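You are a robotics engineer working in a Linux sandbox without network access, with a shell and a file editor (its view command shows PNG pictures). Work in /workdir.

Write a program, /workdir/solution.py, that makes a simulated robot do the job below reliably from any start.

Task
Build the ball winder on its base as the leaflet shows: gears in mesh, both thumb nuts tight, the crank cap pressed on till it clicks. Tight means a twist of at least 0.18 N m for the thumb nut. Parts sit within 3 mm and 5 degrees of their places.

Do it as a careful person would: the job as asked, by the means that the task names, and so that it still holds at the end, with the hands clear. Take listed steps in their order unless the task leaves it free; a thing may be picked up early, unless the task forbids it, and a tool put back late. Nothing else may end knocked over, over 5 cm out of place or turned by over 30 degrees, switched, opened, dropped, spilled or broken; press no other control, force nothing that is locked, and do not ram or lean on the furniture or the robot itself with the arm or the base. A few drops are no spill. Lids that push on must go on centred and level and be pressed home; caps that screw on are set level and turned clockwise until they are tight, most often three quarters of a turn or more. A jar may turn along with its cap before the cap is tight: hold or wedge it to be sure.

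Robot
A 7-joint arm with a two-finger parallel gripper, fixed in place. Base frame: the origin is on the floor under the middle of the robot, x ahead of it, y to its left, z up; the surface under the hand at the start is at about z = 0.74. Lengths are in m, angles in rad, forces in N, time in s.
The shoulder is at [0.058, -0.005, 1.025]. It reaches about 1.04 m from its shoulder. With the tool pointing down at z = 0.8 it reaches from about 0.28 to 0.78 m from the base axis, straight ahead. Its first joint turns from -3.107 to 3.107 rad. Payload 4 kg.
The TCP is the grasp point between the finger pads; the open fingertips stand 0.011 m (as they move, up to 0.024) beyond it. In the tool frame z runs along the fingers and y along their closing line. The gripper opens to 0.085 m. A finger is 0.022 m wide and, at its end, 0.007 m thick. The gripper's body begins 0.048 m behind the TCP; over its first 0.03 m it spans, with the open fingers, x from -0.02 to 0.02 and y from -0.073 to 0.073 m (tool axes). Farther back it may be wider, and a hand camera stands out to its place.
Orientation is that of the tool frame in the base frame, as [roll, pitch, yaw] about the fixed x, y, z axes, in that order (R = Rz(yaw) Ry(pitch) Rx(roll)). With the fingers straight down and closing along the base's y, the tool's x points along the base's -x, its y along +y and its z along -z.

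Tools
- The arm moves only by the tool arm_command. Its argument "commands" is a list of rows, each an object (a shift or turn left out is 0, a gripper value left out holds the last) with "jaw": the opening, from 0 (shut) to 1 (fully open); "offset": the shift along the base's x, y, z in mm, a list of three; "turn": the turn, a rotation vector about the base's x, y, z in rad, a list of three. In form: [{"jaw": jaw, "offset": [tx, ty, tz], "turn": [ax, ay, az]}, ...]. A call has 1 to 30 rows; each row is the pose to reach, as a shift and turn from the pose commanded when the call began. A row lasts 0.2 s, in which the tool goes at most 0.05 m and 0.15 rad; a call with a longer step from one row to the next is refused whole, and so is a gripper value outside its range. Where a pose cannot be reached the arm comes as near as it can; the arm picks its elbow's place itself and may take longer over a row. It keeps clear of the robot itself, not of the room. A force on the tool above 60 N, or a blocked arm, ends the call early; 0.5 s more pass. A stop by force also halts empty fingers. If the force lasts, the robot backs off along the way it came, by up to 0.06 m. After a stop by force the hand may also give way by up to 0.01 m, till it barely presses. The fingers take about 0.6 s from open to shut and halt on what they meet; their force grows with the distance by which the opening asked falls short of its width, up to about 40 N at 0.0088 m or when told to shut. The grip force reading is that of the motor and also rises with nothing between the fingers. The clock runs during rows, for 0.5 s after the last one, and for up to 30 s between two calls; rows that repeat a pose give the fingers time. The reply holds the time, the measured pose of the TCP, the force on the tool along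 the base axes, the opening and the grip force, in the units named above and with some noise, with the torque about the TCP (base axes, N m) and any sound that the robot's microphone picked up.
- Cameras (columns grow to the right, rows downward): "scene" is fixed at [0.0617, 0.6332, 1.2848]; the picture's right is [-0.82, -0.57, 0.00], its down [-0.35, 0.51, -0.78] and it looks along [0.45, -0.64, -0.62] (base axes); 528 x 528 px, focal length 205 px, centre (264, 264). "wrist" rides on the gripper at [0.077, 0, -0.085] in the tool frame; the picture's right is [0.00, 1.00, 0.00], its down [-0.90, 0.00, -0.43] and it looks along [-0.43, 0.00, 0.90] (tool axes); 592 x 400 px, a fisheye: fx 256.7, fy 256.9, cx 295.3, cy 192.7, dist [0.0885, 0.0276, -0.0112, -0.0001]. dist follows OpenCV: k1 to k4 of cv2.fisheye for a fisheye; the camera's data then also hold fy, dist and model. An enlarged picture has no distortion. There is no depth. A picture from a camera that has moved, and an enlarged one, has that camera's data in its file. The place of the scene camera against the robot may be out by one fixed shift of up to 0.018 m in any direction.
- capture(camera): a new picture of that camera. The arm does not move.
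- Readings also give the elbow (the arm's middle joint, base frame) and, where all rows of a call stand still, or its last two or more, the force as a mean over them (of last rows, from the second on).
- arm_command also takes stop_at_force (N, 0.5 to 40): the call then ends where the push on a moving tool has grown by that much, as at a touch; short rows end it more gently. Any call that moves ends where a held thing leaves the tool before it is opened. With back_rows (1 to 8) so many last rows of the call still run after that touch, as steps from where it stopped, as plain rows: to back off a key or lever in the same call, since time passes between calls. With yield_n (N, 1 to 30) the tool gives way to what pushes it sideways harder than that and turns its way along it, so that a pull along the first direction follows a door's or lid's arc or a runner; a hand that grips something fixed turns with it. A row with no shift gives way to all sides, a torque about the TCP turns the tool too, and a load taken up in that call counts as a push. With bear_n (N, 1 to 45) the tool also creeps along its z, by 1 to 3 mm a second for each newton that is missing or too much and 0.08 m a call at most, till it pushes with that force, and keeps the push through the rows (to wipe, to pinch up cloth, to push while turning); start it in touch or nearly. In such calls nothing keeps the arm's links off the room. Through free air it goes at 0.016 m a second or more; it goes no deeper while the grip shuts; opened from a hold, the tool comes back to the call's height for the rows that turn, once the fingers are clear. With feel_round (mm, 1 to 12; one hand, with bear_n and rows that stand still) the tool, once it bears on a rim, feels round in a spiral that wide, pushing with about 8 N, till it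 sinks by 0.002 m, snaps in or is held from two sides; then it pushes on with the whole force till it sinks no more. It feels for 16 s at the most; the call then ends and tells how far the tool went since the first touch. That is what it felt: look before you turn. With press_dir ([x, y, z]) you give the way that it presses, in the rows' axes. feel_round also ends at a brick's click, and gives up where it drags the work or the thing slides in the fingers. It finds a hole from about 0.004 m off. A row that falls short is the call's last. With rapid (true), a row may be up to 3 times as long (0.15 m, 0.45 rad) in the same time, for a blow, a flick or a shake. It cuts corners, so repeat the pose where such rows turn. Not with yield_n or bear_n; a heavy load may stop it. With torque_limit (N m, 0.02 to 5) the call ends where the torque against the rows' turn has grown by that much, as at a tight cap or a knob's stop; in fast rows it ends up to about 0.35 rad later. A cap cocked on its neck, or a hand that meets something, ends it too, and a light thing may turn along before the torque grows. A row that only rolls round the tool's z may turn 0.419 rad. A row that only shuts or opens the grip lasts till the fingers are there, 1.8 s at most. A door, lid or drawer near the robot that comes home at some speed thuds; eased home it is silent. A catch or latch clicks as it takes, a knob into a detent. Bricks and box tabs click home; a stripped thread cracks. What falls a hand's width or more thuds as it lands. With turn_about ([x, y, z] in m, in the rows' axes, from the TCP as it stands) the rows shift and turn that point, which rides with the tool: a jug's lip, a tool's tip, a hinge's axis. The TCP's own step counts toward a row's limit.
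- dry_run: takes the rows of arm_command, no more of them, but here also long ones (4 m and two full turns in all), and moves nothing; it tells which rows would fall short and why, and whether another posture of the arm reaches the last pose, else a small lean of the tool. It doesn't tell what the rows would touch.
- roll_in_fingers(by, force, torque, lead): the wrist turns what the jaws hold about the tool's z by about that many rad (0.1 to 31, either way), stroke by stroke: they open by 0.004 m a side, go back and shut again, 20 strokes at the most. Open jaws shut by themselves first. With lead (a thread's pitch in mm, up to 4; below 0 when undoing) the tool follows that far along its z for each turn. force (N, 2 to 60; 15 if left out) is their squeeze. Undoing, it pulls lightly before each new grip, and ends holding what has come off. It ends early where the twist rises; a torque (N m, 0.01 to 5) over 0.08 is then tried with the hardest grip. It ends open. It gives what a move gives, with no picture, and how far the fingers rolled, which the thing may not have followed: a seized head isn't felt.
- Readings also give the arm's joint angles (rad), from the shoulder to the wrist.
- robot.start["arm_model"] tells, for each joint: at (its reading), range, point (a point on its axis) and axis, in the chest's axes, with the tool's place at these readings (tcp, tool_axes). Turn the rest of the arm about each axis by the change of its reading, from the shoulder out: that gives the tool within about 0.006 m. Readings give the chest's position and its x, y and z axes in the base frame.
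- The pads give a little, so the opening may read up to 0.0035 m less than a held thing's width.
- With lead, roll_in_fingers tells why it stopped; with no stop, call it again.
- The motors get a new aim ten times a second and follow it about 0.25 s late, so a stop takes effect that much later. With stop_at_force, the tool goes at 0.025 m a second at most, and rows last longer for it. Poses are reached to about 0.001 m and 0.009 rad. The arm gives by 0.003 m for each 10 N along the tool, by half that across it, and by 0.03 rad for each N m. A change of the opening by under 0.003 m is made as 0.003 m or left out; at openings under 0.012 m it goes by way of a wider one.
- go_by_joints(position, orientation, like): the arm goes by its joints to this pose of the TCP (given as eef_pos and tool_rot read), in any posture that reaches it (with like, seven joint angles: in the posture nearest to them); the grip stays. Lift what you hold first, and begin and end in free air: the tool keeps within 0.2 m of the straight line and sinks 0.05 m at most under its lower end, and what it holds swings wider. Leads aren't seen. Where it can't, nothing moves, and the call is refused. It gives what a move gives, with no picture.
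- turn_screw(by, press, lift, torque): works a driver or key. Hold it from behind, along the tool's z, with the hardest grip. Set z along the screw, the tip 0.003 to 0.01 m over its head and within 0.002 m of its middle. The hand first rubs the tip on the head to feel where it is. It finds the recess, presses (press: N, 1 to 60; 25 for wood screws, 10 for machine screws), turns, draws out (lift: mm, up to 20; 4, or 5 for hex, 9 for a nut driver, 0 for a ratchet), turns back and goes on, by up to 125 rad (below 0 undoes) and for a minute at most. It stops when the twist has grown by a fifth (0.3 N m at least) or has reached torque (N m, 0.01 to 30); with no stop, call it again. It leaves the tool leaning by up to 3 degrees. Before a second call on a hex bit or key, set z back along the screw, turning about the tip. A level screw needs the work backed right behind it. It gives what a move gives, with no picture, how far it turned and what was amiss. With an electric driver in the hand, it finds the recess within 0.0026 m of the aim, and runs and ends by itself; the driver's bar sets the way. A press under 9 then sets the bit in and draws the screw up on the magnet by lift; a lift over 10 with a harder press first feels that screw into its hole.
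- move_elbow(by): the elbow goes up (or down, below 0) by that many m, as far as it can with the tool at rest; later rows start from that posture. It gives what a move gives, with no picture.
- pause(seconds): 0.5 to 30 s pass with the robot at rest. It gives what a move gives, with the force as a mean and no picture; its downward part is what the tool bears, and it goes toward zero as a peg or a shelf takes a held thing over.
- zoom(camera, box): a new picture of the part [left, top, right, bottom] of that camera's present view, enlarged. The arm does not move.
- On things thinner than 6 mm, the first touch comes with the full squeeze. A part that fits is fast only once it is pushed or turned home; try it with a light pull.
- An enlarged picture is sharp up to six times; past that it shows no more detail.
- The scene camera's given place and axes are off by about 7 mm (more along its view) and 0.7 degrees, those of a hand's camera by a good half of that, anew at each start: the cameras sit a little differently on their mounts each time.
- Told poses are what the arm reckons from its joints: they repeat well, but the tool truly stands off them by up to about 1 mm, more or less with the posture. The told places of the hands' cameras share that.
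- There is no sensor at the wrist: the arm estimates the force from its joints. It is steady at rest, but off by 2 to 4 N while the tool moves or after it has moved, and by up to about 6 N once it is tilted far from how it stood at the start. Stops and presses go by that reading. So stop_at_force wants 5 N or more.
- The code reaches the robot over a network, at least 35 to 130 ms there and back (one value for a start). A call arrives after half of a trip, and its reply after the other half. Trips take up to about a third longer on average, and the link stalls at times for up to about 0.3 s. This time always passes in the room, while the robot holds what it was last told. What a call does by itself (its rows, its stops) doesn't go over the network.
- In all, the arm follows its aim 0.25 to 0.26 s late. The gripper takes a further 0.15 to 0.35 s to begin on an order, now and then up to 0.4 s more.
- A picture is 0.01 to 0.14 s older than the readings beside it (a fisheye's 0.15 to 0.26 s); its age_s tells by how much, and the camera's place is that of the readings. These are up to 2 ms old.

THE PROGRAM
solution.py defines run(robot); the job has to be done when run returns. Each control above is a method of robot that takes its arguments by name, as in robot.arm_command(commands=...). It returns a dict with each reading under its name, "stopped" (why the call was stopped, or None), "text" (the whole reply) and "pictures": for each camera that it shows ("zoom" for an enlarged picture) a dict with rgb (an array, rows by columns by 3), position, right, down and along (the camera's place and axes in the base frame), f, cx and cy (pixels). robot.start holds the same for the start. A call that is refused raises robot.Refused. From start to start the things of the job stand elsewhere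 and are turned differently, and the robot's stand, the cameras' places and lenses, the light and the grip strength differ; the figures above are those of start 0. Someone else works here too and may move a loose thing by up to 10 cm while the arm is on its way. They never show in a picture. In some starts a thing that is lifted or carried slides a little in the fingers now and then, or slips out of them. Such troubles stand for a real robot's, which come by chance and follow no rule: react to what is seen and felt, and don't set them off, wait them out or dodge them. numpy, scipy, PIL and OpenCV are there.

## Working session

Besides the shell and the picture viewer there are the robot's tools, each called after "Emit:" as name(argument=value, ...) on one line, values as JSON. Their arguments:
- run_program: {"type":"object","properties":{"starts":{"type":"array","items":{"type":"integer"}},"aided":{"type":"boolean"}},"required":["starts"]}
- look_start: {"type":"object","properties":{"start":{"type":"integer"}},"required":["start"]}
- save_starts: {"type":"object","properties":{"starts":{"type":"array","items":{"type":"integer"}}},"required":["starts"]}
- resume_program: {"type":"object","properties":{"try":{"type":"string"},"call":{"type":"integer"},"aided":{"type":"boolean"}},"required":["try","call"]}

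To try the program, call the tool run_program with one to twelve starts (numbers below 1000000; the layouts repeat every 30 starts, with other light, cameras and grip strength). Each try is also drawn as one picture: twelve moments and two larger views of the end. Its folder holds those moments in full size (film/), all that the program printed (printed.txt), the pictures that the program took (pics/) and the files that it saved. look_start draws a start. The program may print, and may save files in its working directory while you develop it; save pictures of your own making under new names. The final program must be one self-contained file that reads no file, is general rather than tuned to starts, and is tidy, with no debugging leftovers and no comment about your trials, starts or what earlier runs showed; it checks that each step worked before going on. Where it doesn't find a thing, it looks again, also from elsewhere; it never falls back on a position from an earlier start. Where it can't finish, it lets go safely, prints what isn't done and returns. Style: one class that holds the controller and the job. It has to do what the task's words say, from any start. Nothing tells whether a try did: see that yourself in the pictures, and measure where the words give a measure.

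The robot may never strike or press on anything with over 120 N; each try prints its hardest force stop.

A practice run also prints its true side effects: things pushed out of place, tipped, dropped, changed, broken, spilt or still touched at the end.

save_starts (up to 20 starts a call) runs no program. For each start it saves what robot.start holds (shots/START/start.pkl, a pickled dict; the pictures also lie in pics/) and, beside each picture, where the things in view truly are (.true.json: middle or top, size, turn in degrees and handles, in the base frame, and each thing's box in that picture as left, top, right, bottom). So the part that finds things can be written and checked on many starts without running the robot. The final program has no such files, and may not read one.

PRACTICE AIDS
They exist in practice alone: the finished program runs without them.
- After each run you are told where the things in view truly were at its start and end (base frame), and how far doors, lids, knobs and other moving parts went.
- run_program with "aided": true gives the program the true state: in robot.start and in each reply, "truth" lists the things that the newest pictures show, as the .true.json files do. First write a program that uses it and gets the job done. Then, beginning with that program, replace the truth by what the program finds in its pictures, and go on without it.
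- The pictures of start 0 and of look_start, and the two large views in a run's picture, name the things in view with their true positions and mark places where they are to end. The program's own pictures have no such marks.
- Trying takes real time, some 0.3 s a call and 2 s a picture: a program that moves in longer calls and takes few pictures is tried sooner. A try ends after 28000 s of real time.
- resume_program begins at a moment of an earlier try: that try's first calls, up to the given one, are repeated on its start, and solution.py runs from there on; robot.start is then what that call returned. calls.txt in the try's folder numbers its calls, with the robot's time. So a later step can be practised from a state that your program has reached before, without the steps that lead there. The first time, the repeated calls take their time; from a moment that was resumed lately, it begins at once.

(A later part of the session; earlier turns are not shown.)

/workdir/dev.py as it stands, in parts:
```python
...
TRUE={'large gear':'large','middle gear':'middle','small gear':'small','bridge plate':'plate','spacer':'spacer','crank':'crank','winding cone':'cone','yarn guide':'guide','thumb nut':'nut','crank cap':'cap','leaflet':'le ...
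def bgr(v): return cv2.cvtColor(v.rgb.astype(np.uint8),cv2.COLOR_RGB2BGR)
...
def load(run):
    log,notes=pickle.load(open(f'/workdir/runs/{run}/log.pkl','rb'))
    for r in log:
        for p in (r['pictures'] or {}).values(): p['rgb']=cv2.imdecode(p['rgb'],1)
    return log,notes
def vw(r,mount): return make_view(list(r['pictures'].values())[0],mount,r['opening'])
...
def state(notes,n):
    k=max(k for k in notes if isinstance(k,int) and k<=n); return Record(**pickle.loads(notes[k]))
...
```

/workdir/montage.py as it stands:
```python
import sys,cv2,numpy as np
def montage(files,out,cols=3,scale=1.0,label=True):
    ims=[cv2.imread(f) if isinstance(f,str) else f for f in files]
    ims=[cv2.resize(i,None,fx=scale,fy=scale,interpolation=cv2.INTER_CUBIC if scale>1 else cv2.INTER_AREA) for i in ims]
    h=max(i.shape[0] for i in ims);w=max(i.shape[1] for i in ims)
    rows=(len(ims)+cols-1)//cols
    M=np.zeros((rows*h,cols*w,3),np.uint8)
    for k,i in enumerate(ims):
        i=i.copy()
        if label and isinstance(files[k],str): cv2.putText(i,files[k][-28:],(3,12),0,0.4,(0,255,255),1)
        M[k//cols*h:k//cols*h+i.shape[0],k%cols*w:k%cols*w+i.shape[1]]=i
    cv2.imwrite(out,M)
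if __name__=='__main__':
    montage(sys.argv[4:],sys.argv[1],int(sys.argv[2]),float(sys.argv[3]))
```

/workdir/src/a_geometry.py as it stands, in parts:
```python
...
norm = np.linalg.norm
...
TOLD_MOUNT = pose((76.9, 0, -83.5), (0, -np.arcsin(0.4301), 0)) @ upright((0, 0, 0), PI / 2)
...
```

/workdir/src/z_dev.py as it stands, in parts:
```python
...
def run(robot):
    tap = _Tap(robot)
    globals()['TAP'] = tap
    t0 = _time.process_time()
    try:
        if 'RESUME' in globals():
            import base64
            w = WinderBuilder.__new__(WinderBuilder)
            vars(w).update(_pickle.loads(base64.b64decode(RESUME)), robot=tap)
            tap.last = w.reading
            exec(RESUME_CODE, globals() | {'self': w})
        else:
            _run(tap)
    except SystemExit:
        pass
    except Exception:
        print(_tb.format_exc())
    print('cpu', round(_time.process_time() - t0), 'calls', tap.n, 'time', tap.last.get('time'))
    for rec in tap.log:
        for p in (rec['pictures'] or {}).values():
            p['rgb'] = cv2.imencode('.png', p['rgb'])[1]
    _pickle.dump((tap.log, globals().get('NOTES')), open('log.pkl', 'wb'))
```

Emit:
run_program(starts=[1,2,3,4,5,6,7,8], aided=true)

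```text
start 1: the program ran to its end; ended at 832 s after 414 calls; force stops 0; side effects: none; picture: runs/023_start1/film.png
truly, at the start (base frame, m): large gear middle [0.61, 0.438, 0.76], turned 107.0 degrees; middle gear middle [0.476, 0.372, 0.75], turned 72.0 degrees; small gear middle [0.465, 0.225, 0.76], turned -11.0 degrees; bridge plate middle [0.737, 0.355, 0.754], turned -86.0 degrees; spacer middle [0.508, 0.073, 0.752], turned -99.0 degrees; spacer middle [0.498, 0.115, 0.752], turned -40.0 degrees; crank middle [0.542, -0.173, 0.764], turned 2.0 degrees; winding cone middle [0.733, 0.049, 0.784], turned 70.0 degrees; yarn guide middle [0.751, -0.158, 0.791], turned -119.0 degrees; thumb nut middle [0.766, 0.155, 0.747], turned 116.0 degrees; crank cap middle [0.399, -0.079, 0.748], turned 151.0 degrees
truly, at the end (base frame, m): large gear middle [0.635, 0.105, 0.778], turned 89.0 degrees; middle gear middle [0.635, 0.168, 0.768], turned 101.0 degrees; small gear middle [0.635, 0.206, 0.778], turned 60.0 degrees; bridge plate middle [0.635, 0.15, 0.782], turned -90.0 degrees; crank middle [0.644, -0.046, 0.753], turned -127.0 degrees; winding cone middle [0.733, 0.049, 0.784], turned 70.0 degrees; yarn guide middle [0.751, -0.158, 0.791], turned -119.0 degrees; thumb nut middle [0.635, 0.265, 0.792], turned 118.0 degrees; thumb nut middle [0.635, 0.035, 0.792], turned 75.0 degrees; leaflet middle [0.932, 0.154, 0.873], turned -90.0 degrees; plate rest middle [0.738, 0.355, 0.746], turned -86.0 degrees
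Traceback (most recent call last):
  File "solution.py", line 1381, in run
    _run(tap)
    ~~~~^^^^^
  File "solution.py", line 1331, in run
    WinderBuilder(robot).build()
    ~~~~~~~~~~~~~~~~~~~~~~~~~~^^
  File "solution.py", line 1318, in build
    self.fit_part(*step)
    ~~~~~~~~~~~~~^^^^^^^
  File "solution.py", line 1277, in fit_part
    thing, plan = self.approach(kind, goals)
                  ~~~~~~~~~~~~~^^^^^^^^^^^^^
  File "solution.py", line 1067, in approach
    raise RuntimeError(f"no {kind} was found")
RuntimeError: no crank was found

cpu 76 calls 414 time 830.9

start 2: the program ran to its end; ended at 652 s after 339 calls; force stops 0; side effects: none; picture: runs/023_start2/film.png
truly, at the start (base frame, m): large gear middle [0.546, -0.054, 0.76], turned 55.0 degrees; middle gear middle [0.652, -0.155, 0.75], turned 171.0 degrees; small gear middle [0.496, -0.24, 0.76], turned -77.0 degrees; bridge plate middle [0.745, -0.25, 0.754], turned -107.0 degrees; spacer middle [0.406, -0.626, 0.752], turned 59.0 degrees; spacer middle [0.323, -0.473, 0.752], turned 96.0 degrees; crank middle [0.605, -0.486, 0.764], turned 19.0 degrees; winding cone middle [0.464, -0.578, 0.784], turned -166.0 degrees; yarn guide middle [0.211, -0.684, 0.791], turned -99.0 degrees; thumb nut middle [0.23, -0.583, 0.747], turned 108.0 degrees; thumb nut middle [0.197, -0.795, 0.747], turned -158.0 degrees; crank cap middle [0.349, -0.612, 0.748], turned -21.0 degrees
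truly, at the end (base frame, m): large gear middle [0.452, -0.446, 0.779], turned 45.0 degrees; middle gear middle [0.497, -0.401, 0.768], turned -143.0 degrees; small gear middle [0.524, -0.375, 0.778], turned 10.0 degrees; bridge plate middle [0.484, -0.415, 0.782], turned -135.0 degrees; spacer middle [0.403, -0.495, 0.768], turned 6.0 degrees; crank middle [0.605, -0.486, 0.764], turned 19.0 degrees; winding cone middle [0.464, -0.578, 0.784], turned -166.0 degrees; yarn guide middle [0.211, -0.684, 0.791], turned -99.0 degrees; thumb nut middle [0.294, -0.532, 0.747], turned -28.0 degrees; thumb nut middle [0.197, -0.795, 0.747], turned -158.0 degrees; crank cap middle [0.349, -0.612, 0.748], turned -21.0 degrees; leaflet middle [0.712, -0.586, 0.873], turned -135.0 degrees
Traceback (most recent call last):
  File "solution.py", line 1381, in run
    _run(tap)
    ~~~~^^^^^
  File "solution.py", line 1331, in run
    WinderBuilder(robot).build()
    ~~~~~~~~~~~~~~~~~~~~~~~~~~^^
  File "solution.py", line 1326, in build
    raise RuntimeError('gave up')
RuntimeError: gave up

cpu 60 calls 339 time 652.2

start 3: the program ran to its end; ended at 401 s after 221 calls; force stops 0; side effects: none; picture: runs/023_start3/film.png
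truly, at the start (base frame, m): large gear middle [0.441, 0.216, 0.76], turned -108.0 degrees; middle gear middle [0.54, 0.448, 0.75], turned 178.0 degrees; small gear middle [0.613, 0.344, 0.76], turned 28.0 degrees; bridge plate middle [0.76, 0.34, 0.754], turned -90.0 degrees; spacer middle [0.919, -0.136, 0.752], turned 43.0 degrees; spacer middle [0.704, -0.28, 0.752], turned 21.0 degrees; crank middle [0.521, -0.226, 0.764], turned 69.0 degrees; winding cone middle [0.532, 0.056, 0.784], turned 122.0 degrees; yarn guide middle [0.766, -0.207, 0.791], turned -59.0 degrees; thumb nut middle [0.689, -0.194, 0.747], turned -101.0 degrees; thumb nut middle [0.583, -0.127, 0.747], turned 178.0 degrees; crank cap middle [0.344, -0.111, 0.748], turned 121.0 degrees; leaflet middle [0.907, 0.133, 0.873], turned -91.0 degrees
truly, at the end (base frame, m): large gear middle [0.635, 0.055, 0.778], turned -90.0 degrees; middle gear middle [0.635, 0.118, 0.768], turned -140.0 degrees; small gear middle [0.635, 0.156, 0.778], turned 89.0 degrees; bridge plate middle [0.635, 0.1, 0.782], turned -90.0 degrees; spacer middle [0.635, -0.015, 0.768], turned -9.0 degrees; crank middle [0.521, -0.226, 0.764], turned 69.0 degrees; winding cone middle [0.532, 0.056, 0.784], turned 122.0 degrees; yarn guide middle [0.766, -0.207, 0.791], turned -59.0 degrees; thumb nut middle [0.689, -0.194, 0.747], turned -101.0 degrees; thumb nut middle [0.635, -0.015, 0.8], turned -165.0 degrees; crank cap middle [0.344, -0.111, 0.748], turned 121.0 degrees; leaflet middle [0.907, 0.133, 0.873], turned -91.0 degrees; plate rest middle [0.76, 0.34, 0.746], turned -90.0 degrees
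Traceback (most recent call last):
  File "solution.py", line 1318, in build
    self.fit_part(*step)
    ~~~~~~~~~~~~~^^^^^^^
  File "solution.py", line 1287, in fit_part
    self.screw_down(goal)
    ~~~~~~~~~~~~~~~^^^^^^
  File "solution.py", line 1239, in screw_down
    raise RuntimeError("there is no room to turn the nut")
RuntimeError: there is no room to turn the nut

During handling of the above exception, another exception occurred:

Traceback (most recent call last):
  File "solution.py", line 1381, in run
    _run(tap)
    ~~~~^^^^^
  File "solution.py", line 1331, in run
    WinderBuilder(robot).build()
    ~~~~~~~~~~~~~~~~~~~~~~~~~~^^
  File "solution.py", line 1324, in build
    self.recover()
    ~~~~~~~~~~~~^^
  File "solution.py", line 1301, in recover
    self.put_down()
    ~~~~~~~~~~~~~^^
  File "solution.py", line 1178, in put_down
    self.bring_over(spot, 20)
    ~~~~~~~~~~~~~~~^^^^^^^^^^
  File "solution.py", line 1128, in bring_over
    self.travel(above @ inv(load.hold))
    ~~~~~~~~~~~^^^^^^^^^^^^^^^^^^^^^^^^
  File "solution.py", line 848, in travel
    self.go(up + over + down or [target], opening)
    ~~~~~~~^^^^^^^^^^^^^^^^^^^^^^^^^^^^^^^^^^^^^^^
  File "solution.py", line 809, in go
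    raise RuntimeError(f"the arm stopped on its way: {self.reading['stopped']}")
RuntimeError: the arm stopped on its way: stopped in row 4: the held thing left the tool; the commanded pose is now the measured one

cpu 61 calls 221 time 401.0

start 4: the program ran to its end; ended at 220 s after 125 calls; force stops 0; side effects: none; picture: runs/023_start4/film.png
truly, at the start (base frame, m): large gear middle [0.558, 0.202, 0.76], turned 128.0 degrees; middle gear middle [0.399, 0.073, 0.75], turned -85.0 degrees; small gear middle [0.567, 0.315, 0.76], turned -125.0 degrees; bridge plate middle [0.71, 0.24, 0.754], turned -90.0 degrees; spacer middle [0.598, -0.383, 0.752], turned 73.0 degrees; spacer middle [0.644, -0.318, 0.752], turned -144.0 degrees; crank middle [0.439, -0.183, 0.764], turned 148.0 degrees; winding cone middle [0.675, -0.242, 0.784], turned -178.0 degrees; yarn guide middle [0.521, -0.284, 0.791], turned -92.0 degrees; thumb nut middle [0.509, -0.021, 0.747], turned -135.0 degrees; thumb nut middle [0.817, -0.316, 0.747], turned 58.0 degrees; crank cap middle [0.322, -0.258, 0.748], turned -19.0 degrees; leaflet middle [0.865, -0.007, 0.873], turned -91.0 degrees; plate rest middle [0.71, 0.24, 0.746], turned -90.0 degrees
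truly, at the end (base frame, m): large gear middle [0.585, -0.045, 0.779], turned 90.0 degrees; middle gear middle [0.585, 0.018, 0.768], turned -40.0 degrees; small gear middle [0.585, 0.056, 0.778], turned -60.0 degrees; bridge plate middle [0.71, 0.24, 0.754], turned -90.0 degrees; spacer middle [0.561, -0.254, 0.748], turned 53.0 degrees; spacer middle [0.644, -0.318, 0.752], turned -144.0 degrees; crank middle [0.439, -0.183, 0.764], turned 148.0 degrees; winding cone middle [0.675, -0.242, 0.784], turned -178.0 degrees; yarn guide middle [0.518, -0.283, 0.791], turned -96.0 degrees; thumb nut middle [0.509, -0.021, 0.747], turned -135.0 degrees; thumb nut middle [0.817, -0.316, 0.747], turned 58.0 degrees; crank cap middle [0.322, -0.258, 0.748], turned -19.0 degrees; leaflet middle [0.865, -0.007, 0.873], turned -91.0 degrees
Traceback (most recent call last):
  File "solution.py", line 1381, in run
    _run(tap)
    ~~~~^^^^^
  File "solution.py", line 1331, in run
    WinderBuilder(robot).build()
    ~~~~~~~~~~~~~~~~~~~~~~~~~~^^
  File "solution.py", line 1326, in build
    raise RuntimeError('gave up')
RuntimeError: gave up

cpu 39 calls 125 time 220.2

start 5: the program ran to its end; ended at 845 s after 430 calls; force stops 0; side effects: none; picture: runs/023_start5/film.png
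truly, at the start (base frame, m): large gear middle [0.561, 0.136, 0.76], turned 3.0 degrees; middle gear middle [0.373, 0.197, 0.75], turned 41.0 degrees; small gear middle [0.398, 0.016, 0.76], turned -61.0 degrees; bridge plate middle [0.728, 0.158, 0.754], turned -93.0 degrees; spacer middle [0.376, -0.458, 0.752], turned 131.0 degrees; spacer middle [0.486, -0.098, 0.752], turned -177.0 degrees; crank middle [0.713, -0.029, 0.764], turned 80.0 degrees; winding cone middle [0.485, -0.254, 0.784], turned 174.0 degrees; yarn guide middle [0.614, -0.485, 0.791], turned -92.0 degrees; thumb nut middle [0.638, -0.305, 0.747], turned 16.0 degrees; thumb nut middle [0.707, -0.381, 0.747], turned 103.0 degrees; crank cap middle [0.406, -0.152, 0.748], turned 156.0 degrees
truly, at the end (base frame, m): large gear middle [0.585, -0.145, 0.779], turned -1.0 degrees; middle gear middle [0.585, -0.082, 0.768], turned -80.0 degrees; small gear middle [0.585, -0.044, 0.778], turned -148.0 degrees; bridge plate middle [0.586, -0.1, 0.782], turned -90.0 degrees; crank middle [0.564, -0.145, 0.809], turned 179.0 degrees; winding cone middle [0.456, -0.1, 0.784], turned -148.0 degrees; yarn guide middle [0.614, -0.485, 0.791], turned -92.0 degrees; thumb nut middle [0.585, -0.215, 0.792], turned -16.0 degrees; thumb nut middle [0.585, 0.015, 0.792], turned 107.0 degrees; crank cap middle [0.585, -0.145, 0.808], turned -174.0 degrees; plate rest middle [0.728, 0.157, 0.746], turned -93.0 degrees; leaflet middle [0.884, -0.1, 0.873], turned -90.0 degrees
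Traceback (most recent call last):
  File "solution.py", line 1318, in build
    self.fit_part(*step)
    ~~~~~~~~~~~~~^^^^^^^
  File "solution.py", line 1293, in fit_part
    self.seat(goal, entry)
    ~~~~~~~~~^^^^^^^^^^^^^
  File "solution.py", line 1213, in seat
    raise RuntimeError(f"the {kind} does not go home")
RuntimeError: the cone does not go home

During handling of the above exception, another exception occurred:

Traceback (most recent call last):
  File "solution.py", line 1381, in run
    _run(tap)
    ~~~~^^^^^
  File "solution.py", line 1331, in run
    WinderBuilder(robot).build()
    ~~~~~~~~~~~~~~~~~~~~~~~~~~^^
  File "solution.py", line 1324, in build
    self.recover()
    ~~~~~~~~~~~~^^
  File "solution.py", line 1301, in recover
    self.put_down()
    ~~~~~~~~~~~~~^^
  File "solution.py", line 1178, in put_down
    self.bring_over(spot, 20)
    ~~~~~~~~~~~~~~~^^^^^^^^^^
  File "solution.py", line 1128, in bring_over
    self.travel(above @ inv(load.hold))
    ~~~~~~~~~~~^^^^^^^^^^^^^^^^^^^^^^^^
  File "solution.py", line 848, in travel
    self.go(up + over + down or [target], opening)
    ~~~~~~~^^^^^^^^^^^^^^^^^^^^^^^^^^^^^^^^^^^^^^^
  File "solution.py", line 809, in go
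    raise RuntimeError(f"the arm stopped on its way: {self.reading['stopped']}")
RuntimeError: the arm stopped on its way: stopped in row 11: the held thing left the tool; the commanded pose is now the measured one

cpu 78 calls 430 time 844.9

start 6: the program ran to its end; ended at 1074 s after 556 calls; force stops 0; side effects: none; picture: runs/023_start6/film.png
truly, at the start (base frame, m): large gear middle [0.558, 0.463, 0.76], turned -86.0 degrees; middle gear middle [0.448, 0.331, 0.75], turned -163.0 degrees; small gear middle [0.475, 0.176, 0.76], turned 15.0 degrees; bridge plate middle [0.679, 0.361, 0.754], turned -85.0 degrees; spacer middle [0.765, -0.018, 0.752], turned 50.0 degrees; spacer middle [0.843, -0.295, 0.752], turned -144.0 degrees; crank middle [0.527, -0.094, 0.764], turned 130.0 degrees; winding cone middle [0.793, -0.371, 0.784], turned 106.0 degrees; yarn guide middle [0.572, -0.249, 0.791], turned -75.0 degrees; thumb nut middle [0.5, 0.081, 0.747], turned -30.0 degrees; thumb nut middle [0.565, -0.303, 0.747], turned 26.0 degrees; crank cap middle [0.503, -0.204, 0.748], turned -74.0 degrees
truly, at the end (base frame, m): large gear middle [0.635, 0.005, 0.779], turned -92.0 degrees; middle gear middle [0.635, 0.068, 0.768], turned -115.0 degrees; bridge plate middle [0.635, 0.05, 0.782], turned -90.0 degrees; spacer middle [0.635, -0.065, 0.768], turned -9.0 degrees; crank middle [0.614, 0.005, 0.809], turned 178.0 degrees; winding cone middle [0.635, 0.105, 0.83], turned -101.0 degrees; yarn guide middle [0.569, -0.237, 0.791], turned -62.0 degrees; thumb nut middle [0.635, -0.065, 0.792], turned -81.0 degrees; thumb nut middle [0.635, 0.165, 0.792], turned 87.0 degrees; crank cap middle [0.635, 0.005, 0.808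], turned -70.0 degrees
Traceback (most recent call last):
  File "solution.py", line 1381, in run
    _run(tap)
    ~~~~^^^^^
  File "solution.py", line 1331, in run
    WinderBuilder(robot).build()
    ~~~~~~~~~~~~~~~~~~~~~~~~~~^^
  File "solution.py", line 1318, in build
    self.fit_part(*step)
    ~~~~~~~~~~~~~^^^^^^^
  File "solution.py", line 1282, in fit_part
    _, goal = self.best_goal(kind, inv(self.load.hold), goals, self.fixed + self.loose)
                                       ^^^^^^^^^^^^^^
AttributeError: 'NoneType' object has no attribute 'hold'

cpu 95 calls 556 time 1074.4

start 7: the program ran to its end; ended at 28 s after 12 calls; force stops 0; side effects: none; picture: runs/023_start7/film.png
truly, at the start (base frame, m): large gear middle [0.567, 0.431, 0.76], turned 87.0 degrees; middle gear middle [0.744, 0.519, 0.75], turned -31.0 degrees; small gear middle [0.458, 0.541, 0.76], turned -14.0 degrees; bridge plate middle [0.692, 0.281, 0.754], turned -92.0 degrees; spacer middle [0.51, -0.172, 0.752], turned -56.0 degrees; spacer middle [0.425, -0.207, 0.752], turned 137.0 degrees; crank middle [0.597, -0.364, 0.764], turned -128.0 degrees; winding cone middle [0.778, -0.298, 0.784], turned 170.0 degrees; yarn guide middle [0.678, -0.302, 0.791], turned -117.0 degrees; thumb nut middle [0.681, -0.019, 0.747], turned -68.0 degrees; crank cap middle [0.474, 0.158, 0.748], turned -66.0 degrees
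truly, at the end (base frame, m): large gear middle [0.567, 0.431, 0.76], turned 87.0 degrees; middle gear middle [0.744, 0.519, 0.75], turned -31.0 degrees; small gear middle [0.458, 0.541, 0.76], turned -14.0 degrees; bridge plate middle [0.692, 0.281, 0.754], turned -92.0 degrees; crank middle [0.597, -0.364, 0.764], turned -128.0 degrees; winding cone middle [0.778, -0.298, 0.784], turned 170.0 degrees; yarn guide middle [0.678, -0.302, 0.791], turned -117.0 degrees; thumb nut middle [0.681, -0.019, 0.747], turned -68.0 degrees; thumb nut middle [0.693, -0.223, 0.747], turned -19.0 degrees; crank cap middle [0.474, 0.158, 0.748], turned -66.0 degrees; plate rest middle [0.692, 0.281, 0.746], turned -92.0 degrees
Traceback (most recent call last):
  File "solution.py", line 1381, in run
    _run(tap)
    ~~~~^^^^^
  File "solution.py", line 1331, in run
    WinderBuilder(robot).build()
    ~~~~~~~~~~~~~~~~~~~~~~~~~~^^
  File "solution.py", line 1311, in build
    self.find_base()
    ~~~~~~~~~~~~~~^^
  File "solution.py", line 922, in find_base
    view = self.look_down(500, bearing * DEG)
  File "solution.py", line 893, in look_down
    self.go(swing(self.polar(), np.array([radius, bearing, TABLE + height, 0, tilt * DEG, 0])), FULL_OPENING)
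    ~~~~~~~^^^^^^^^^^^^^^^^^^^^^^^^^^^^^^^^^^^^^^^^^^^^^^^^^^^^^^^^^^^^^^^^^^^^^^^^^^^^^^^^^^^^^^^^^^^^^^^^^^
  File "solution.py", line 809, in go
    raise RuntimeError(f"the arm stopped on its way: {self.reading['stopped']}")
RuntimeError: the arm stopped on its way: None

cpu 7 calls 12 time 28.1

start 8: the program ran to its end; ended at 362 s after 197 calls; force stops 0; side effects: bw nut is still touched; picture: runs/023_start8/film.png
truly, at the start (base frame, m): large gear middle [0.514, 0.423, 0.76], turned 0.0 degrees; middle gear middle [0.548, 0.568, 0.75], turned -25.0 degrees; small gear middle [0.632, 0.628, 0.76], turned -30.0 degrees; bridge plate middle [0.691, 0.431, 0.754], turned -86.0 degrees; spacer middle [0.485, 0.135, 0.752], turned -65.0 degrees; spacer middle [0.666, 0.089, 0.752], turned 30.0 degrees; crank middle [0.652, -0.222, 0.764], turned 101.0 degrees; winding cone middle [0.459, -0.255, 0.784], turned -13.0 degrees; yarn guide middle [0.64, -0.073, 0.791], turned -113.0 degrees; thumb nut middle [0.541, -0.133, 0.747], turned 91.0 degrees; thumb nut middle [0.589, -0.116, 0.747], turned 120.0 degrees; crank cap middle [0.657, 0.022, 0.748], turned 178.0 degrees
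truly, at the end (base frame, m): large gear middle [0.585, 0.155, 0.778], turned 0.0 degrees; bridge plate middle [0.586, 0.2, 0.782], turned -90.0 degrees; spacer middle [0.585, 0.085, 0.768], turned -20.0 degrees; crank middle [0.652, -0.222, 0.764], turned 101.0 degrees; winding cone middle [0.459, -0.255, 0.784], turned -13.0 degrees; yarn guide middle [0.64, -0.073, 0.791], turned -113.0 degrees; thumb nut middle [0.541, -0.133, 0.748], turned 91.0 degrees; thumb nut middle [0.589, -0.116, 0.747], turned 120.0 degrees; crank cap middle [0.657, 0.022, 0.748], turned 178.0 degrees
Traceback (most recent call last):
  File "solution.py", line 1381, in run
    _run(tap)
    ~~~~^^^^^
  File "solution.py", line 1331, in run
    WinderBuilder(robot).build()
    ~~~~~~~~~~~~~~~~~~~~~~~~~~^^
  File "solution.py", line 1318, in build
    self.fit_part(*step)
    ~~~~~~~~~~~~~^^^^^^^
  File "solution.py", line 1278, in fit_part
    self.take(thing, plan)
    ~~~~~~~~~^^^^^^^^^^^^^
  File "solution.py", line 1081, in take
    self.loose.remove(thing)
    ~~~~~~~~~~~~~~~~~^^^^^^^
ValueError: The truth value of an array with more than one element is ambiguous. Use a.any() or a.all()

cpu 63 calls 197 time 361.6
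```

```bash
cd /workdir; sed -i "s/        print(_tb.format_exc())/        print(_tb.format_exc(), file=_OUT, flush=True); print(_tb.format_exc().strip().split('\\\\n')[-1][:150])/" src/z_dev.py
for s in 1 2 3 4 5 6 8; do echo "--- $s"; grep -n "TROUBLE" runs/023_start$s/say.txt | cut -c1-150; done; echo; awk '/== crank/,0' runs/023_start5/say.txt | cut -c1-210 | grep -v "align\|recovered"
```

```text
--- 1
147:[254] TROUBLE the arm stopped on its way: stopped in row 9: the held thing left the tool; the commanded pose is now the measured one
192:[370] TROUBLE the arm stopped on its way: stopped in row 13: the held thing left the tool; the commanded pose is now the measured one
204:[414] TROUBLE no crank was found
--- 2
117:[172] TROUBLE the arm stopped on its way: stopped in row 5: the held thing left the tool; the commanded pose is now the measured one
151:[294] TROUBLE the nut does not get tight
178:[325] TROUBLE there is no room to turn the nut
--- 3
116:[174] TROUBLE the fingers did not close on the nut
130:[191] TROUBLE there is no room to turn the nut
154:[220] TROUBLE there is no room to turn the nut
--- 4
58:[101] TROUBLE the arm stopped on its way: stopped in row 9: the held thing left the tool; the commanded pose is now the measured one
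62:[111] TROUBLE the fingers met something at the spacer
66:[121] TROUBLE the fingers met something at the spacer
--- 5
242:[428] TROUBLE the cone does not go home
--- 6
--- 8
14:[44] TROUBLE the arm stopped on its way: stopped in row 13: the held thing left the tool; the commanded pose is now the measured one
35:[74] TROUBLE the arm stopped on its way: stopped in row 13: the held thing left the tool; the commanded pose is now the measured one

[351] == crank large 29
[354] examine crank [0.51] [709.44 -49.   740.  ] 78.7 moved [-1.26 -1.22]
[354] take crank [651.29  -4.31 766.47 -96.96  -0.     0.  ] 39 True
[358] width 27.3 29.5
[359] held 0.66 [-0.03 -0.26 26.49] planned [ 0.   -0.   26.47] turn [0.07 0.1  0.16]
[359] goal [545.26 -15.49 811.5   15.78  -0.1   -0.07]
[361] load 0.66 0.57 [ 0.18  0.   -0.  ] 1.8 | free 0.84 [ 1.75  0.35 -2.27] [ 0.01 -0.3  -1.09]
[361] sight 0.66 [-0.06  0.26  0.  ]
[363] load 0.66 0.57 [-0.01  0.02 -0.  ] 0.1 | free 0.71 [ 0.82  0.23 -1.47] [-0.02 -0.95  0.42]
[363] sight 0.7 [-0.16  0.47  0.  ]
[366] load 0.66 0.54 [-0.17 -0.01  0.  ] -0.2 | free 0.8 [ 2.44  0.32 -3.13] [0.05 0.84 0.86]
[366] sight 0.65 [-0.33  0.2   0.  ]
[367] lower 0.9 [-1.7, -1.0, 6.6] 
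[370] sight 0.68 [-0.22  0.43  0.  ]
[370] confirm crank 0.6 [ 0.32 -0.53  3.87] -0.9
[370] == cap large 43
[373] examine cap [0.5, 0.74] [ 406.12 -151.87  740.  ] -0.0 moved [ 0.43 -0.23]
[373] take cap [377.97 -23.69 766.34  -6.31   0.    -0.  ] 32 True
[377] width 20.0 29.3
[378] held 0.85 [-0.58 -0.02 26.5 ] planned [ 0.   -0.   26.34] turn [-0.15  0.04 -0.17]
[378] goal [545.71 -15.46 825.5   15.28  -0.04   0.15]
[380] load 0.85 0.83 [-0.07  0.01 -0.  ] -0.0 | free 0.83 [-0.23  0.01  0.16] [-0.03 -0.33  0.  ]
[380] sight 0.59 [-0.27  0.29  0.  ]
[383] load 0.85 0.81 [ 0.    0.01 -0.  ] 0.0 | free 0.81 [-0.2   0.01  0.23] [-0.03 -0.28  0.  ]
[383] sight 0.62 [-0.29  0.36 -0.  ]
[385] lower 4.8 [-1.5, -0.1, 3.1] stopped in row 12: the force o
[385] time: 763.1 | eef_pos: [0.5854, -0.1444, 0.8273] | wrist_force: [-1.5, -0.1, 3.1] | moment: [-0.2, -0.33, -0.14] | stopped in row 12: the force on the tool changed by as much as was asked; the commanded p
[386] lower 4.4 [-5.1, -0.2, 12.5] 
[386] time: 764.4 | eef_pos: [0.5857, -0.1445, 0.8269] | wrist_force: [-5.1, -0.2, 12.5] | moment: [-0.19, -0.25, -0.14] | heard: snap
[387] lower 3.6 [-8.9, 0.2, 20.9] 
[387] time: 765.8 | eef_pos: [0.5851, -0.1448, 0.8261] | wrist_force: [-8.9, 0.2, 20.9] | moment: [-0.17, -0.24, -0.16]
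[390] sight 0.59 [-0.27  0.49 -0.  ]
[390] confirm cap 0.86 [-0.06 -0.28  1.37] -0.0
[390] == cone small 29
[393] examine cone [0.84] [ 485.53 -254.46  740.  ] -0.0 moved [-0.23  0.27]
[393] take cone [495.81 -30.88 813.74   0.88   0.    -0.  ] 42 True
[397] width 29.9 29.8
[398] held 0.87 [ 0.47  0.09 73.44] planned [-0.   -0.   73.74] turn [-0.09  0.   -0.02]
[398] goal [526.83  -4.88 858.45   4.85  -0.     0.09]
[400] load 0.87 0.86 [-0.01 -0.    0.  ] 0.0 | free 0.88 [ 0.11  0.01 -0.14] [-0.01  0.02 -0.  ]
[400] sight 0.62 [-0.04  0.17  0.  ]
[403] load 0.87 0.86 [ 0.01  0.01 -0.  ] 0.0 | free 0.86 [ 0.12  0.03 -0.16] [-0.02  0.   -0.  ]
[403] sight 0.65 [-0.39  0.11  0.  ]
[405] lower 13.4 [-1.2, -0.5, 2.0] stopped in row 12: the force o
[407] lower 14.0 [-1.3, 0.3, 2.0] stopped in row 5: the force on
[409] lower 14.1 [-1.1, -0.2, 1.2] stopped in row 7: the force on
[411] lower 14.2 [-1.8, -0.8, 1.4] stopped in row 6: the force on
[413] lower 14.0 [-1.7, -1.2, 1.1] stopped in row 6: the force on
[415] lower 13.3 [-1.1, 0.0, 1.2] stopped in row 7: the force on
[417] lower 13.8 [-1.9, -0.2, 0.5] stopped in row 6: the force on
[419] lower 13.3 [-2.6, -0.9, 1.7] stopped in row 6: the force on
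[421] lower 13.9 [-1.8, -0.1, 0.1] stopped in row 6: the force on
[423] lower 13.9 [-2.3, 0.2, 0.3] stopped in row 6: the force on
[425] lower 14.1 [-1.5, -0.5, 1.3] stopped in row 6: the force on
[427] lower 13.5 [-2.1, 1.0, 2.2] stopped in row 6: the force on
[428] TROUBLE the cone does not go home
```

```bash
cd /workdir; cat > slips.py <<'EOF'
from dev import *
import sys
for run in sys.argv[1:]:
    log,n=load(run)
    for i,r in enumerate(log):
        if r.get('stopped') and 'left the tool' in r['stopped']:
            s=state(n,r['n']-1)
            if s.load is None: continue
            kind=s.load.kind
            prev=[q for q in log[:i] if 'eef_pos' in q]
            shut=[q for q in prev if q['name']=='arm_command' and q['kw']['commands'][0].get('jaw')==0][-1]
            row=int(r['stopped'].split('row ')[1].split(':')[0])
            offs=[np.round(c['offset']).astype(int).tolist() for c in r['kw']['commands'][max(row-3,0):row]]
            p=np.array(r['eef_pos'])*1000
            seen=None
            for q in log[i:i+12]:
                t=[x for x in (q.get('truth') or []) if TRUE.get(x['name'])==kind]
                if t and q['pictures']:
                    t=min(t,key=lambda x:norm(np.array(x['centre'][:2])*1000-p[:2])); seen=(t['centre'],t['tilt']); break
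            print(run,r['n'],kind,'t',r['time'],'since grip',round(r['time']-shut['time'],1),'row',row,offs,'tcp',p.round(),'grip',prev[-1]['grip_force'],[l for l in r['text'].split('\n') if 'heard' in l],'->',seen)
EOF
python slips.py 021_start0 023_start{1,2,3,4,5,6,8}; for s in 1 2 3 4 5 6 8; do echo $s $(grep -c "width" runs/023_start$s/say.txt) lifts; done
```

```text
021_start0 189 crank t 652.6 since grip 2.1 row 7 [[0, 0, 130], [-1, 14, 130], [-3, 28, 130]] tcp [636. -68. 897.] grip 39.4 [] -> None
023_start1 254 nut t 509.4 since grip 2.8 row 9 [[-48, 19, 130], [-73, 29, 130], [-73, 29, 130]] tcp [ 682. -219.  898.] grip 34.9 ['heard: thud'] -> ([0.719, -0.229, 0.747], 0)
023_start1 370 crank t 763.0 since grip 3.5 row 13 [[69, 124, 130], [78, 147, 130], [85, 171, 130]] tcp [611. -14. 897.] grip 34.7 ['heard: thud'] -> ([0.644, -0.046, 0.753], 90)
023_start2 172 nut t 316.1 since grip 1.7 row 5 [[0, 0, 98], [0, 0, 130], [0, 0, 130]] tcp [ 229. -583.  898.] grip 20.4 [] -> ([0.326, -0.534, 0.747], 180)
023_start3 221 nut t 401.0 since grip 12.2 row 4 [[0, 0, 53], [0, 0, 80], [0, 0, 80]] tcp [640. -13. 892.] grip 22.7 [] -> None
023_start4 101 spacer t 185.1 since grip 2.6 row 9 [[9, 63, 130], [10, 94, 130], [11, 125, 130]] tcp [ 607. -282.  900.] grip 29.7 ['heard: thud'] -> ([0.644, -0.318, 0.752], 0)
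023_start5 430 cone t 844.9 since grip 63.3 row 11 [[-47, -15, 0], [-52, -16, 0], [-52, -16, 0]] tcp [ 447. -101.  943.] grip 29.3 ['heard: thud'] -> None
023_start8 44 large t 84.0 since grip 3.3 row 13 [[63, -178, 130], [67, -208, 130], [70, -238, 130]] tcp [582. 206. 905.] grip 44.5 [] -> ([0.384, 0.354, 0.76], 0)
023_start8 74 middle t 142.7 since grip 3.5 row 13 [[-23, -71, 75], [-23, -71, 47], [-23, -71, 20]] tcp [525. 495. 818.] grip 45.6 [] -> ([0.47, 0.519, 0.75], 0)
1 12 lifts
2 9 lifts
3 10 lifts
4 4 lifts
5 12 lifts
6 16 lifts
8 10 lifts
```

```bash
cd /workdir; awk '/== crank/,0' runs/023_start6/say.txt | cut -c1-170 | grep -v "align\|recovered\|sight\|time:" | head -70; echo; awk '/== nut/,0' runs/023_start3/say.txt | cut -c1-170 | grep -v "align\|recovered\|sight\|time:" | head -16;  grep width runs/023_start2/say.txt | head -20 | tr '\n' ' '; cat runs/023_start7/say.txt | head -5
```

```text
[423] == crank large 29
[426] examine crank [0.58] [ 539.81 -109.56  740.  ] 129.8 moved [ 0.84 -1.29]
[426] take crank [492.16 -12.86 766.47 -37.35  -0.    -0.  ] 39 True
[430] width 26.8 30.6
[431] held 0.61 [-0.25 -0.22 26.49] planned [ 0.   -0.   26.47] turn [ 0.01 -0.1  -1.62]
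[431] goal [574.91   0.41 811.43  -2.19   0.1   -0.01]
[433] load 0.61 0.51 [ 0.18 -0.08 -0.  ] -0.0 | free 0.87 [ 1.71  0.36 -2.2 ] [ 0.   -0.3   1.08]
[435] load 0.61 0.51 [-0.04 -0.   -0.  ] -0.0 | free 0.79 [ 2.75  0.35 -3.48] [0.03 0.62 0.93]
[437] load 0.61 0.56 [-0.18 -0.   -0.  ] -0.0 | free 0.84 [ 2.98  0.35 -3.69] [0.02 1.07 0.86]
[439] lower 0.8 [0.5, -0.2, 3.1] 
[442] confirm crank 0.61 [ 0.41 -0.22  3.49] -1.4
[442] == cap large 43
[445] examine cap [0.44, 0.76] [ 502.07 -204.61  740.  ] -0.0 moved [ 0.23 -0.  ]
[445] take cap [487.12 -24.84 766.34  24.84  -0.    -0.  ] 32 True
[449] width 19.2 30.8
[450] held 0.77 [-0.71  0.02 26.11] planned [ 0.   -0.   26.34] turn [0.17 0.31 0.37]
[450] goal [575.57   0.44 825.05  -0.04  -0.31  -0.17]
[452] load 0.77 0.82 [-0.08 -0.04 -0.  ] -0.0 | free 0.86 [-0.7  -0.01  0.7 ] [ 0.   -0.43 -0.  ]
[455] load 0.77 0.84 [-0.07  0.08  0.  ] 0.0 | free 0.77 [-0.46  0.06  0.48] [-0.01 -0.42 -0.  ]
[457] lower 4.9 [0.4, 0.7, 1.2] stopped in row 12: the force o
[458] lower 4.5 [-1.9, 0.7, 9.4] 
[459] lower 3.5 [-5.2, 2.2, 18.1] 
[462] confirm cap 0.84 [-0.02 -0.02  0.98] -0.0
[462] == cone small 29
[465] examine cone [0.64] [ 791.84 -371.35  740.  ] -0.0 moved [-0.47  0.09]
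[465] take cone [817.64 -26.89 816.11  -3.11  21.    -0.  ] 42 False
[469] width 29.6 30.5
[470] held 0.79 [-24.77   0.14  72.49] planned [-24.44  -0.    72.14] turn [-0.22 -0.22  0.18]
[472] load 0.79 0.85 [0.   0.01 0.  ] 0.0 | free 0.87 [0.01 0.2  0.07] [-0.19  0.06 -0.  ]
[473] lower -0.1 [0.8, 2.4, -0.2] 
[478] examine cone [0.72] [ 666.37 -309.91  740.  ] -0.0 moved [ 0.96 -0.27]
[478] take cone [680.97 -27.07 813.74  -2.93   0.    -0.  ] 42 True
[482] width 30.0 30.5
[483] held 0.75 [-0.59  0.16 74.02] planned [-0.   -0.   73.74] turn [-0.15 -0.02  0.11]
[483] goal [584.71  10.35 858.96   4.8    0.02   0.15]
[485] load 0.75 0.87 [-0.01 -0.   -0.  ] -0.0 | free 0.9 [ 0.14  0.13 -0.1 ] [-0.12  0.06 -0.  ]
[488] load 0.75 0.86 [ 0. -0. -0.] 0.0 | free 0.88 [ 0.15  0.13 -0.09] [-0.12  0.06 -0.  ]
[490] lower 14.2 [-0.1, -1.2, 2.1] stopped in row 13: the force o
[492] lower 13.8 [0.3, 3.1, 0.4] stopped in row 7: the force on
[494] lower 13.2 [0.4, 0.6, 2.3] stopped in row 7: the force on
[496] lower 14.2 [1.2, 0.7, 0.9] stopped in row 7: the force on
[498] lower 14.1 [-0.6, -0.1, 3.0] stopped in row 7: the force on
[500] lower 14.1 [2.1, 0.4, 2.0] stopped in row 8: the force on
[502] lower 14.0 [1.4, 0.5, 1.0] stopped in row 7: the force on
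[504] lower 1.1 [0.1, -1.6, 4.0] 
[507] confirm cone 0.84 [-0.22 -0.26  1.83] 0.0
[507] == guide corner 0
[510] examine guide [0.66] [ 571.19 -249.62  740.  ] 14.4 moved [-1.25  0.23]
[510] take guide [564.38 -25.99 774.65  -4.64  28.     0.  ] 32 False
[514] width 19.9 30.7
[515] held 0.65 [-12.06   0.12  32.94] planned [-12.28  -0.    32.72] turn [-0.04 -0.09 -0.42]
[517] load 0.65 0.66 [ 0.02 -0.02 -0.06] 1.4 | free 0.77 [-0.66 -0.04  1.16] [ 0.65  0.27 -1.28]
[519] load 0.65 0.68 [ 0.03  0.01 -0.05] -0.1 | free 0.73 [-0.66 -0.02  1.18] [-0.02  0.27 -0.02]
[521] lower 0.1 [0.5, 0.8, 1.0] 
[526] examine guide [0.64] [ 567.32 -237.75  740.  ] 13.0 moved [ 0.15 -0.31]
[526] take guide [555.78 -25.05 774.65  -6.95  28.     0.  ] 32 False
[530] width 19.9 31.1
[531] held 0.62 [-11.94  -0.    32.63] planned [-12.28  -0.    32.72] turn [ 1.7   0.19 -2.93]
[533] load 0.62 0.66 [ 0.01 -0.02  0.  ] -0.1 | free 0.68 [-0.51  0.    0.79] [-0.09  0.13  0.04]
[535] load 0.62 0.62 [-0.01  0.02 -0.01] -0.1 | free 0.63 [-0.02  0.06  0.08] [-0.13  0.2   0.1 ]
[536] lower 0.2 [-1.6, 1.5, 1.8] stopped in row 14: the force o
[541] examine guide [0.59] [ 567.4  -237.72  740.  ] 28.7 moved [ 0.23 -0.28]
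[541] take guide [555.83 -25.05 774.65  -6.23  28.    -0.  ] 32 False
[545] width 19.2 30.7
[546] held 0.6 [-12.2    0.02  32.62] planned [-12.28  -0.    32.72] turn [ 0.76  0.07 -1.73]
[548] load 0.6 0.62 [ 0.01 -0.01  0.  ] -3.0 | free 0.64 [-0.64  0.07  1.16] [-1.47  0.29  2.36]
[550] load 0.6 0.62 [ 0.03  0.03 -0.06] 1.5 | free 0.64 [-0.99  0.04  1.69] [ 0.6   0.32 -1.39]
[552] load 0.6 0.63 [ 0.08 -0.01 -0.06] 1.6 | free 0.62 [-1.02  0.01  1.75] [ 0.69  0.27 -1.44]
[554] lower 0.0 [1.5, 1.0, 2.0] 

[167] == nut right 29
[170] examine nut [0.9] [ 582.5  -126.04  740.  ] 5.9 moved [-0.87 -0.17]
[170] take nut [537.49 -13.56 767.03   4.46   0.     0.  ] 38 True
[174] width 0.0 19.0
[174] TROUBLE the fingers did not close on the nut
[181] examine nut [0.77] [509.47 -59.56 740.  ] 9.2 moved [-1.07 -0.06]
[181] take nut [453.4   -7.55 767.03   1.78  -0.    -0.  ] 38 True
[185] width 25.6 23.0
[186] held 0.89 [ 0.53  0.33 26.37] planned [-0.   -0.   27.03] turn [ 0.09 -0.05  0.26]
[186] goal [574.3   -1.32 811.35   1.7    0.05  -0.09]
[188] load 0.89 0.71 [-0.1  -0.04 -0.  ] 0.0 | free 0.66 [ 0.19 -0.01  0.58] [ 0.01  4.3  -0.12]
[190] load 0.89 0.8 [0.05 0.02 0.  ] 0.1 | free 0.64 [0.16 0.03 0.84] [ 0.01  4.43 -0.27]
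[191] lower 0.4 [-1.2, -0.3, 0.9] 
[191] TROUBLE there is no room to turn the nut
[193] load 0.89 0.29 [-0.12 -0.    0.  ] -2.9 | free 0.61 [ 3.74 -0.09  5.21] [0.07 7.74 3.24]
[195] load 0.61 0.81 [-0.02  0.05  0.  ] -3.4 | free 0.85 [ 0.09  0.06 -0.28] [ 0.26 -0.43  3.76]
[41] width 23.2 20.2 [60] width 16.8 20.8 [89] width 24.0 20.5 [114] width 16.8 20.9 [132] width 17.3 20.3 [152] width 40.0 20.7 [170] width 25.6 20.4 [183] width 25.3 21.0 [315] width 25.3 20.3 [3] elbow [2.709, -0.403, 2.616, 1.676, 0.255, 0.909, -0.175]
[8] elbow [2.217, -0.375, 3.023, 1.656, 0.051, 0.906, 0.009]
```

```bash
cd /workdir; python - <<'EOF'
from dev import *
log,n=load('023_start7')
s=pickle.load(open('shots/7/start.pkl','rb')); print(s['eef_pos'],s['tool_rot'],s['joint angles'])
for r in log:
    if 'joint angles' in r: print(r['n'],r['name'],r['eef_pos'],r['joint angles'],[l for l in r['text'].split('\n') if 'reach' in l])
for k in range(40):
    s=pickle.load(open(f'shots/{k}/start.pkl','rb')); q=s['joint angles']
    if k<30: print(k,np.round(q,1).tolist(),np.round(s['eef_pos'],2).tolist(),end=' | ' if k%2==0 else '\n')
ims=[bgr(vw(r,TOLD_MOUNT)) for r in log if r['pictures']]
montage(ims,'/tmp/m.png',4,0.7)
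EOF
```

```text
[0.4593, -0.0323, 1.0504] [3.14, 0.0, 3.14] [2.131, -0.768, 1.421, 1.611, 0.757, 1.644, 2.443]
1 arm_command [0.5425, -0.0071, 0.9872] [2.396, -0.487, 2.218, 1.648, 0.358, 1.042, 0.276] []
2 arm_command [0.5598, -0.0006, 0.9754] [2.58, -0.442, 2.416, 1.681, 0.377, 0.932, -0.283] []
3 move_elbow [0.56, -0.0004, 0.9755] [2.709, -0.403, 2.616, 1.676, 0.255, 0.909, -0.175] ['out of reach, approached as far as the arm can: row 1']
5 arm_command [0.5831, 0.0977, 0.9597] [2.882, -0.696, 2.386, 1.326, 0.476, 1.307, -0.319] []
7 arm_command [0.4137, -0.3539, 0.9747] [1.916, -0.414, 2.59, 1.667, 0.284, 0.925, -0.199] []
8 move_elbow [0.4139, -0.3538, 0.9747] [2.217, -0.375, 3.023, 1.656, 0.051, 0.906, 0.009] ['out of reach, approached as far as the arm can: row 1']
10 arm_command [0.5792, 0.1085, 0.9605] [2.89, -0.695, 2.367, 1.339, 0.483, 1.304, -0.328] []
12 arm_command [0.427, 0.3421, 0.9747] [3.06, -0.897, 1.571, 1.67, 1.047, 1.368, -0.834] ['out of reach, approached as far as the arm can: row 9 (row 9: joint 1 at its end (1 is at the shoulder); short by 0.017 m and 0.035 rad)']
0 [-0.5, 0.6, -0.9, 1.4, 0.5, 1.4, 2.7] [0.54, 0.02, 1.01] | 1 [-0.8, 0.8, -1.7, 1.6, 0.8, 1.7, 2.3] [0.46, 0.01, 1.05]
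2 [-0.8, 0.3, 0.4, 1.3, -0.1, 1.5, -2.0] [0.28, -0.37, 1.11] | 3 [-0.5, 0.6, -1.2, 1.4, 0.5, 1.5, 2.5] [0.51, 0.08, 1.03]
4 [-0.5, 0.6, -1.0, 1.4, 0.5, 1.4, 2.6] [0.54, 0.04, 1.02] | 5 [0.8, 0.2, -0.0, 1.4, 0.0, 1.5, 2.4] [0.36, 0.29, 1.1]
6 [-0.2, 0.3, -0.8, 1.5, 0.2, 1.4, 2.5] [0.43, 0.16, 1.08] | 7 [2.1, -0.8, 1.4, 1.6, 0.8, 1.6, 2.4] [0.46, -0.03, 1.05]
8 [1.0, 0.3, -0.0, 1.6, 0.0, 1.2, 2.1] [0.29, 0.36, 1.01] | 9 [-0.7, 0.5, -1.1, 1.6, 0.5, 1.4, 2.6] [0.48, 0.02, 1.03]
10 [-0.0, 0.2, 0.4, 1.4, -0.1, 1.5, -2.7] [0.44, -0.14, 1.1] | 11 [0.7, 0.5, -0.0, 1.2, 0.0, 1.5, 2.4] [0.43, 0.33, 1.06]
12 [-1.1, 0.3, 0.0, 1.5, -0.0, 1.4, -2.0] [0.26, -0.38, 1.05] | 13 [1.0, 0.3, -0.0, 1.5, 0.0, 1.3, 2.1] [0.28, 0.37, 1.04]
14 [-0.0, 0.3, -0.6, 1.6, 0.2, 1.3, 2.5] [0.43, 0.18, 1.03] | 15 [-0.3, 0.4, -1.1, 1.4, 0.4, 1.6, 2.4] [0.43, 0.16, 1.1]
16 [2.1, -0.6, 1.4, 1.6, 0.6, 1.7, 2.4] [0.43, 0.01, 1.09] | 17 [-0.4, 0.4, -1.1, 1.4, 0.4, 1.5, 2.4] [0.43, 0.15, 1.09]
18 [0.5, 0.3, -0.2, 1.4, 0.0, 1.5, 2.5] [0.4, 0.25, 1.11] | 19 [-0.0, 0.3, -0.7, 1.6, 0.2, 1.2, 2.4] [0.42, 0.19, 1.01]
20 [-0.4, 0.5, -1.1, 1.4, 0.4, 1.5, 2.5] [0.49, 0.09, 1.07] | 21 [1.0, 0.2, -0.0, 1.6, 0.0, 1.3, 2.2] [0.28, 0.32, 1.05]
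22 [-0.2, 0.3, -0.8, 1.7, 0.2, 1.2, 2.5] [0.39, 0.16, 1.01] | 23 [-0.5, 0.4, -1.1, 1.5, 0.4, 1.4, 2.5] [0.45, 0.1, 1.06]
24 [-0.3, 0.5, 0.5, 1.3, -0.2, 1.5, -2.3] [0.46, -0.28, 1.06] | 25 [-0.4, 0.3, -1.0, 1.6, 0.2, 1.4, 2.5] [0.41, 0.13, 1.07]
26 [-0.4, 0.4, -1.1, 1.6, 0.4, 1.3, 2.4] [0.44, 0.14, 1.03] | 27 [0.1, 0.3, -0.6, 1.5, 0.2, 1.4, 2.5] [0.44, 0.2, 1.06]
28 [0.7, 0.2, -0.1, 1.5, 0.0, 1.4, 2.4] [0.36, 0.29, 1.08] | 29 [-0.0, 0.2, 0.6, 1.5, -0.1, 1.5, -2.5] [0.4, -0.19, 1.1]
```

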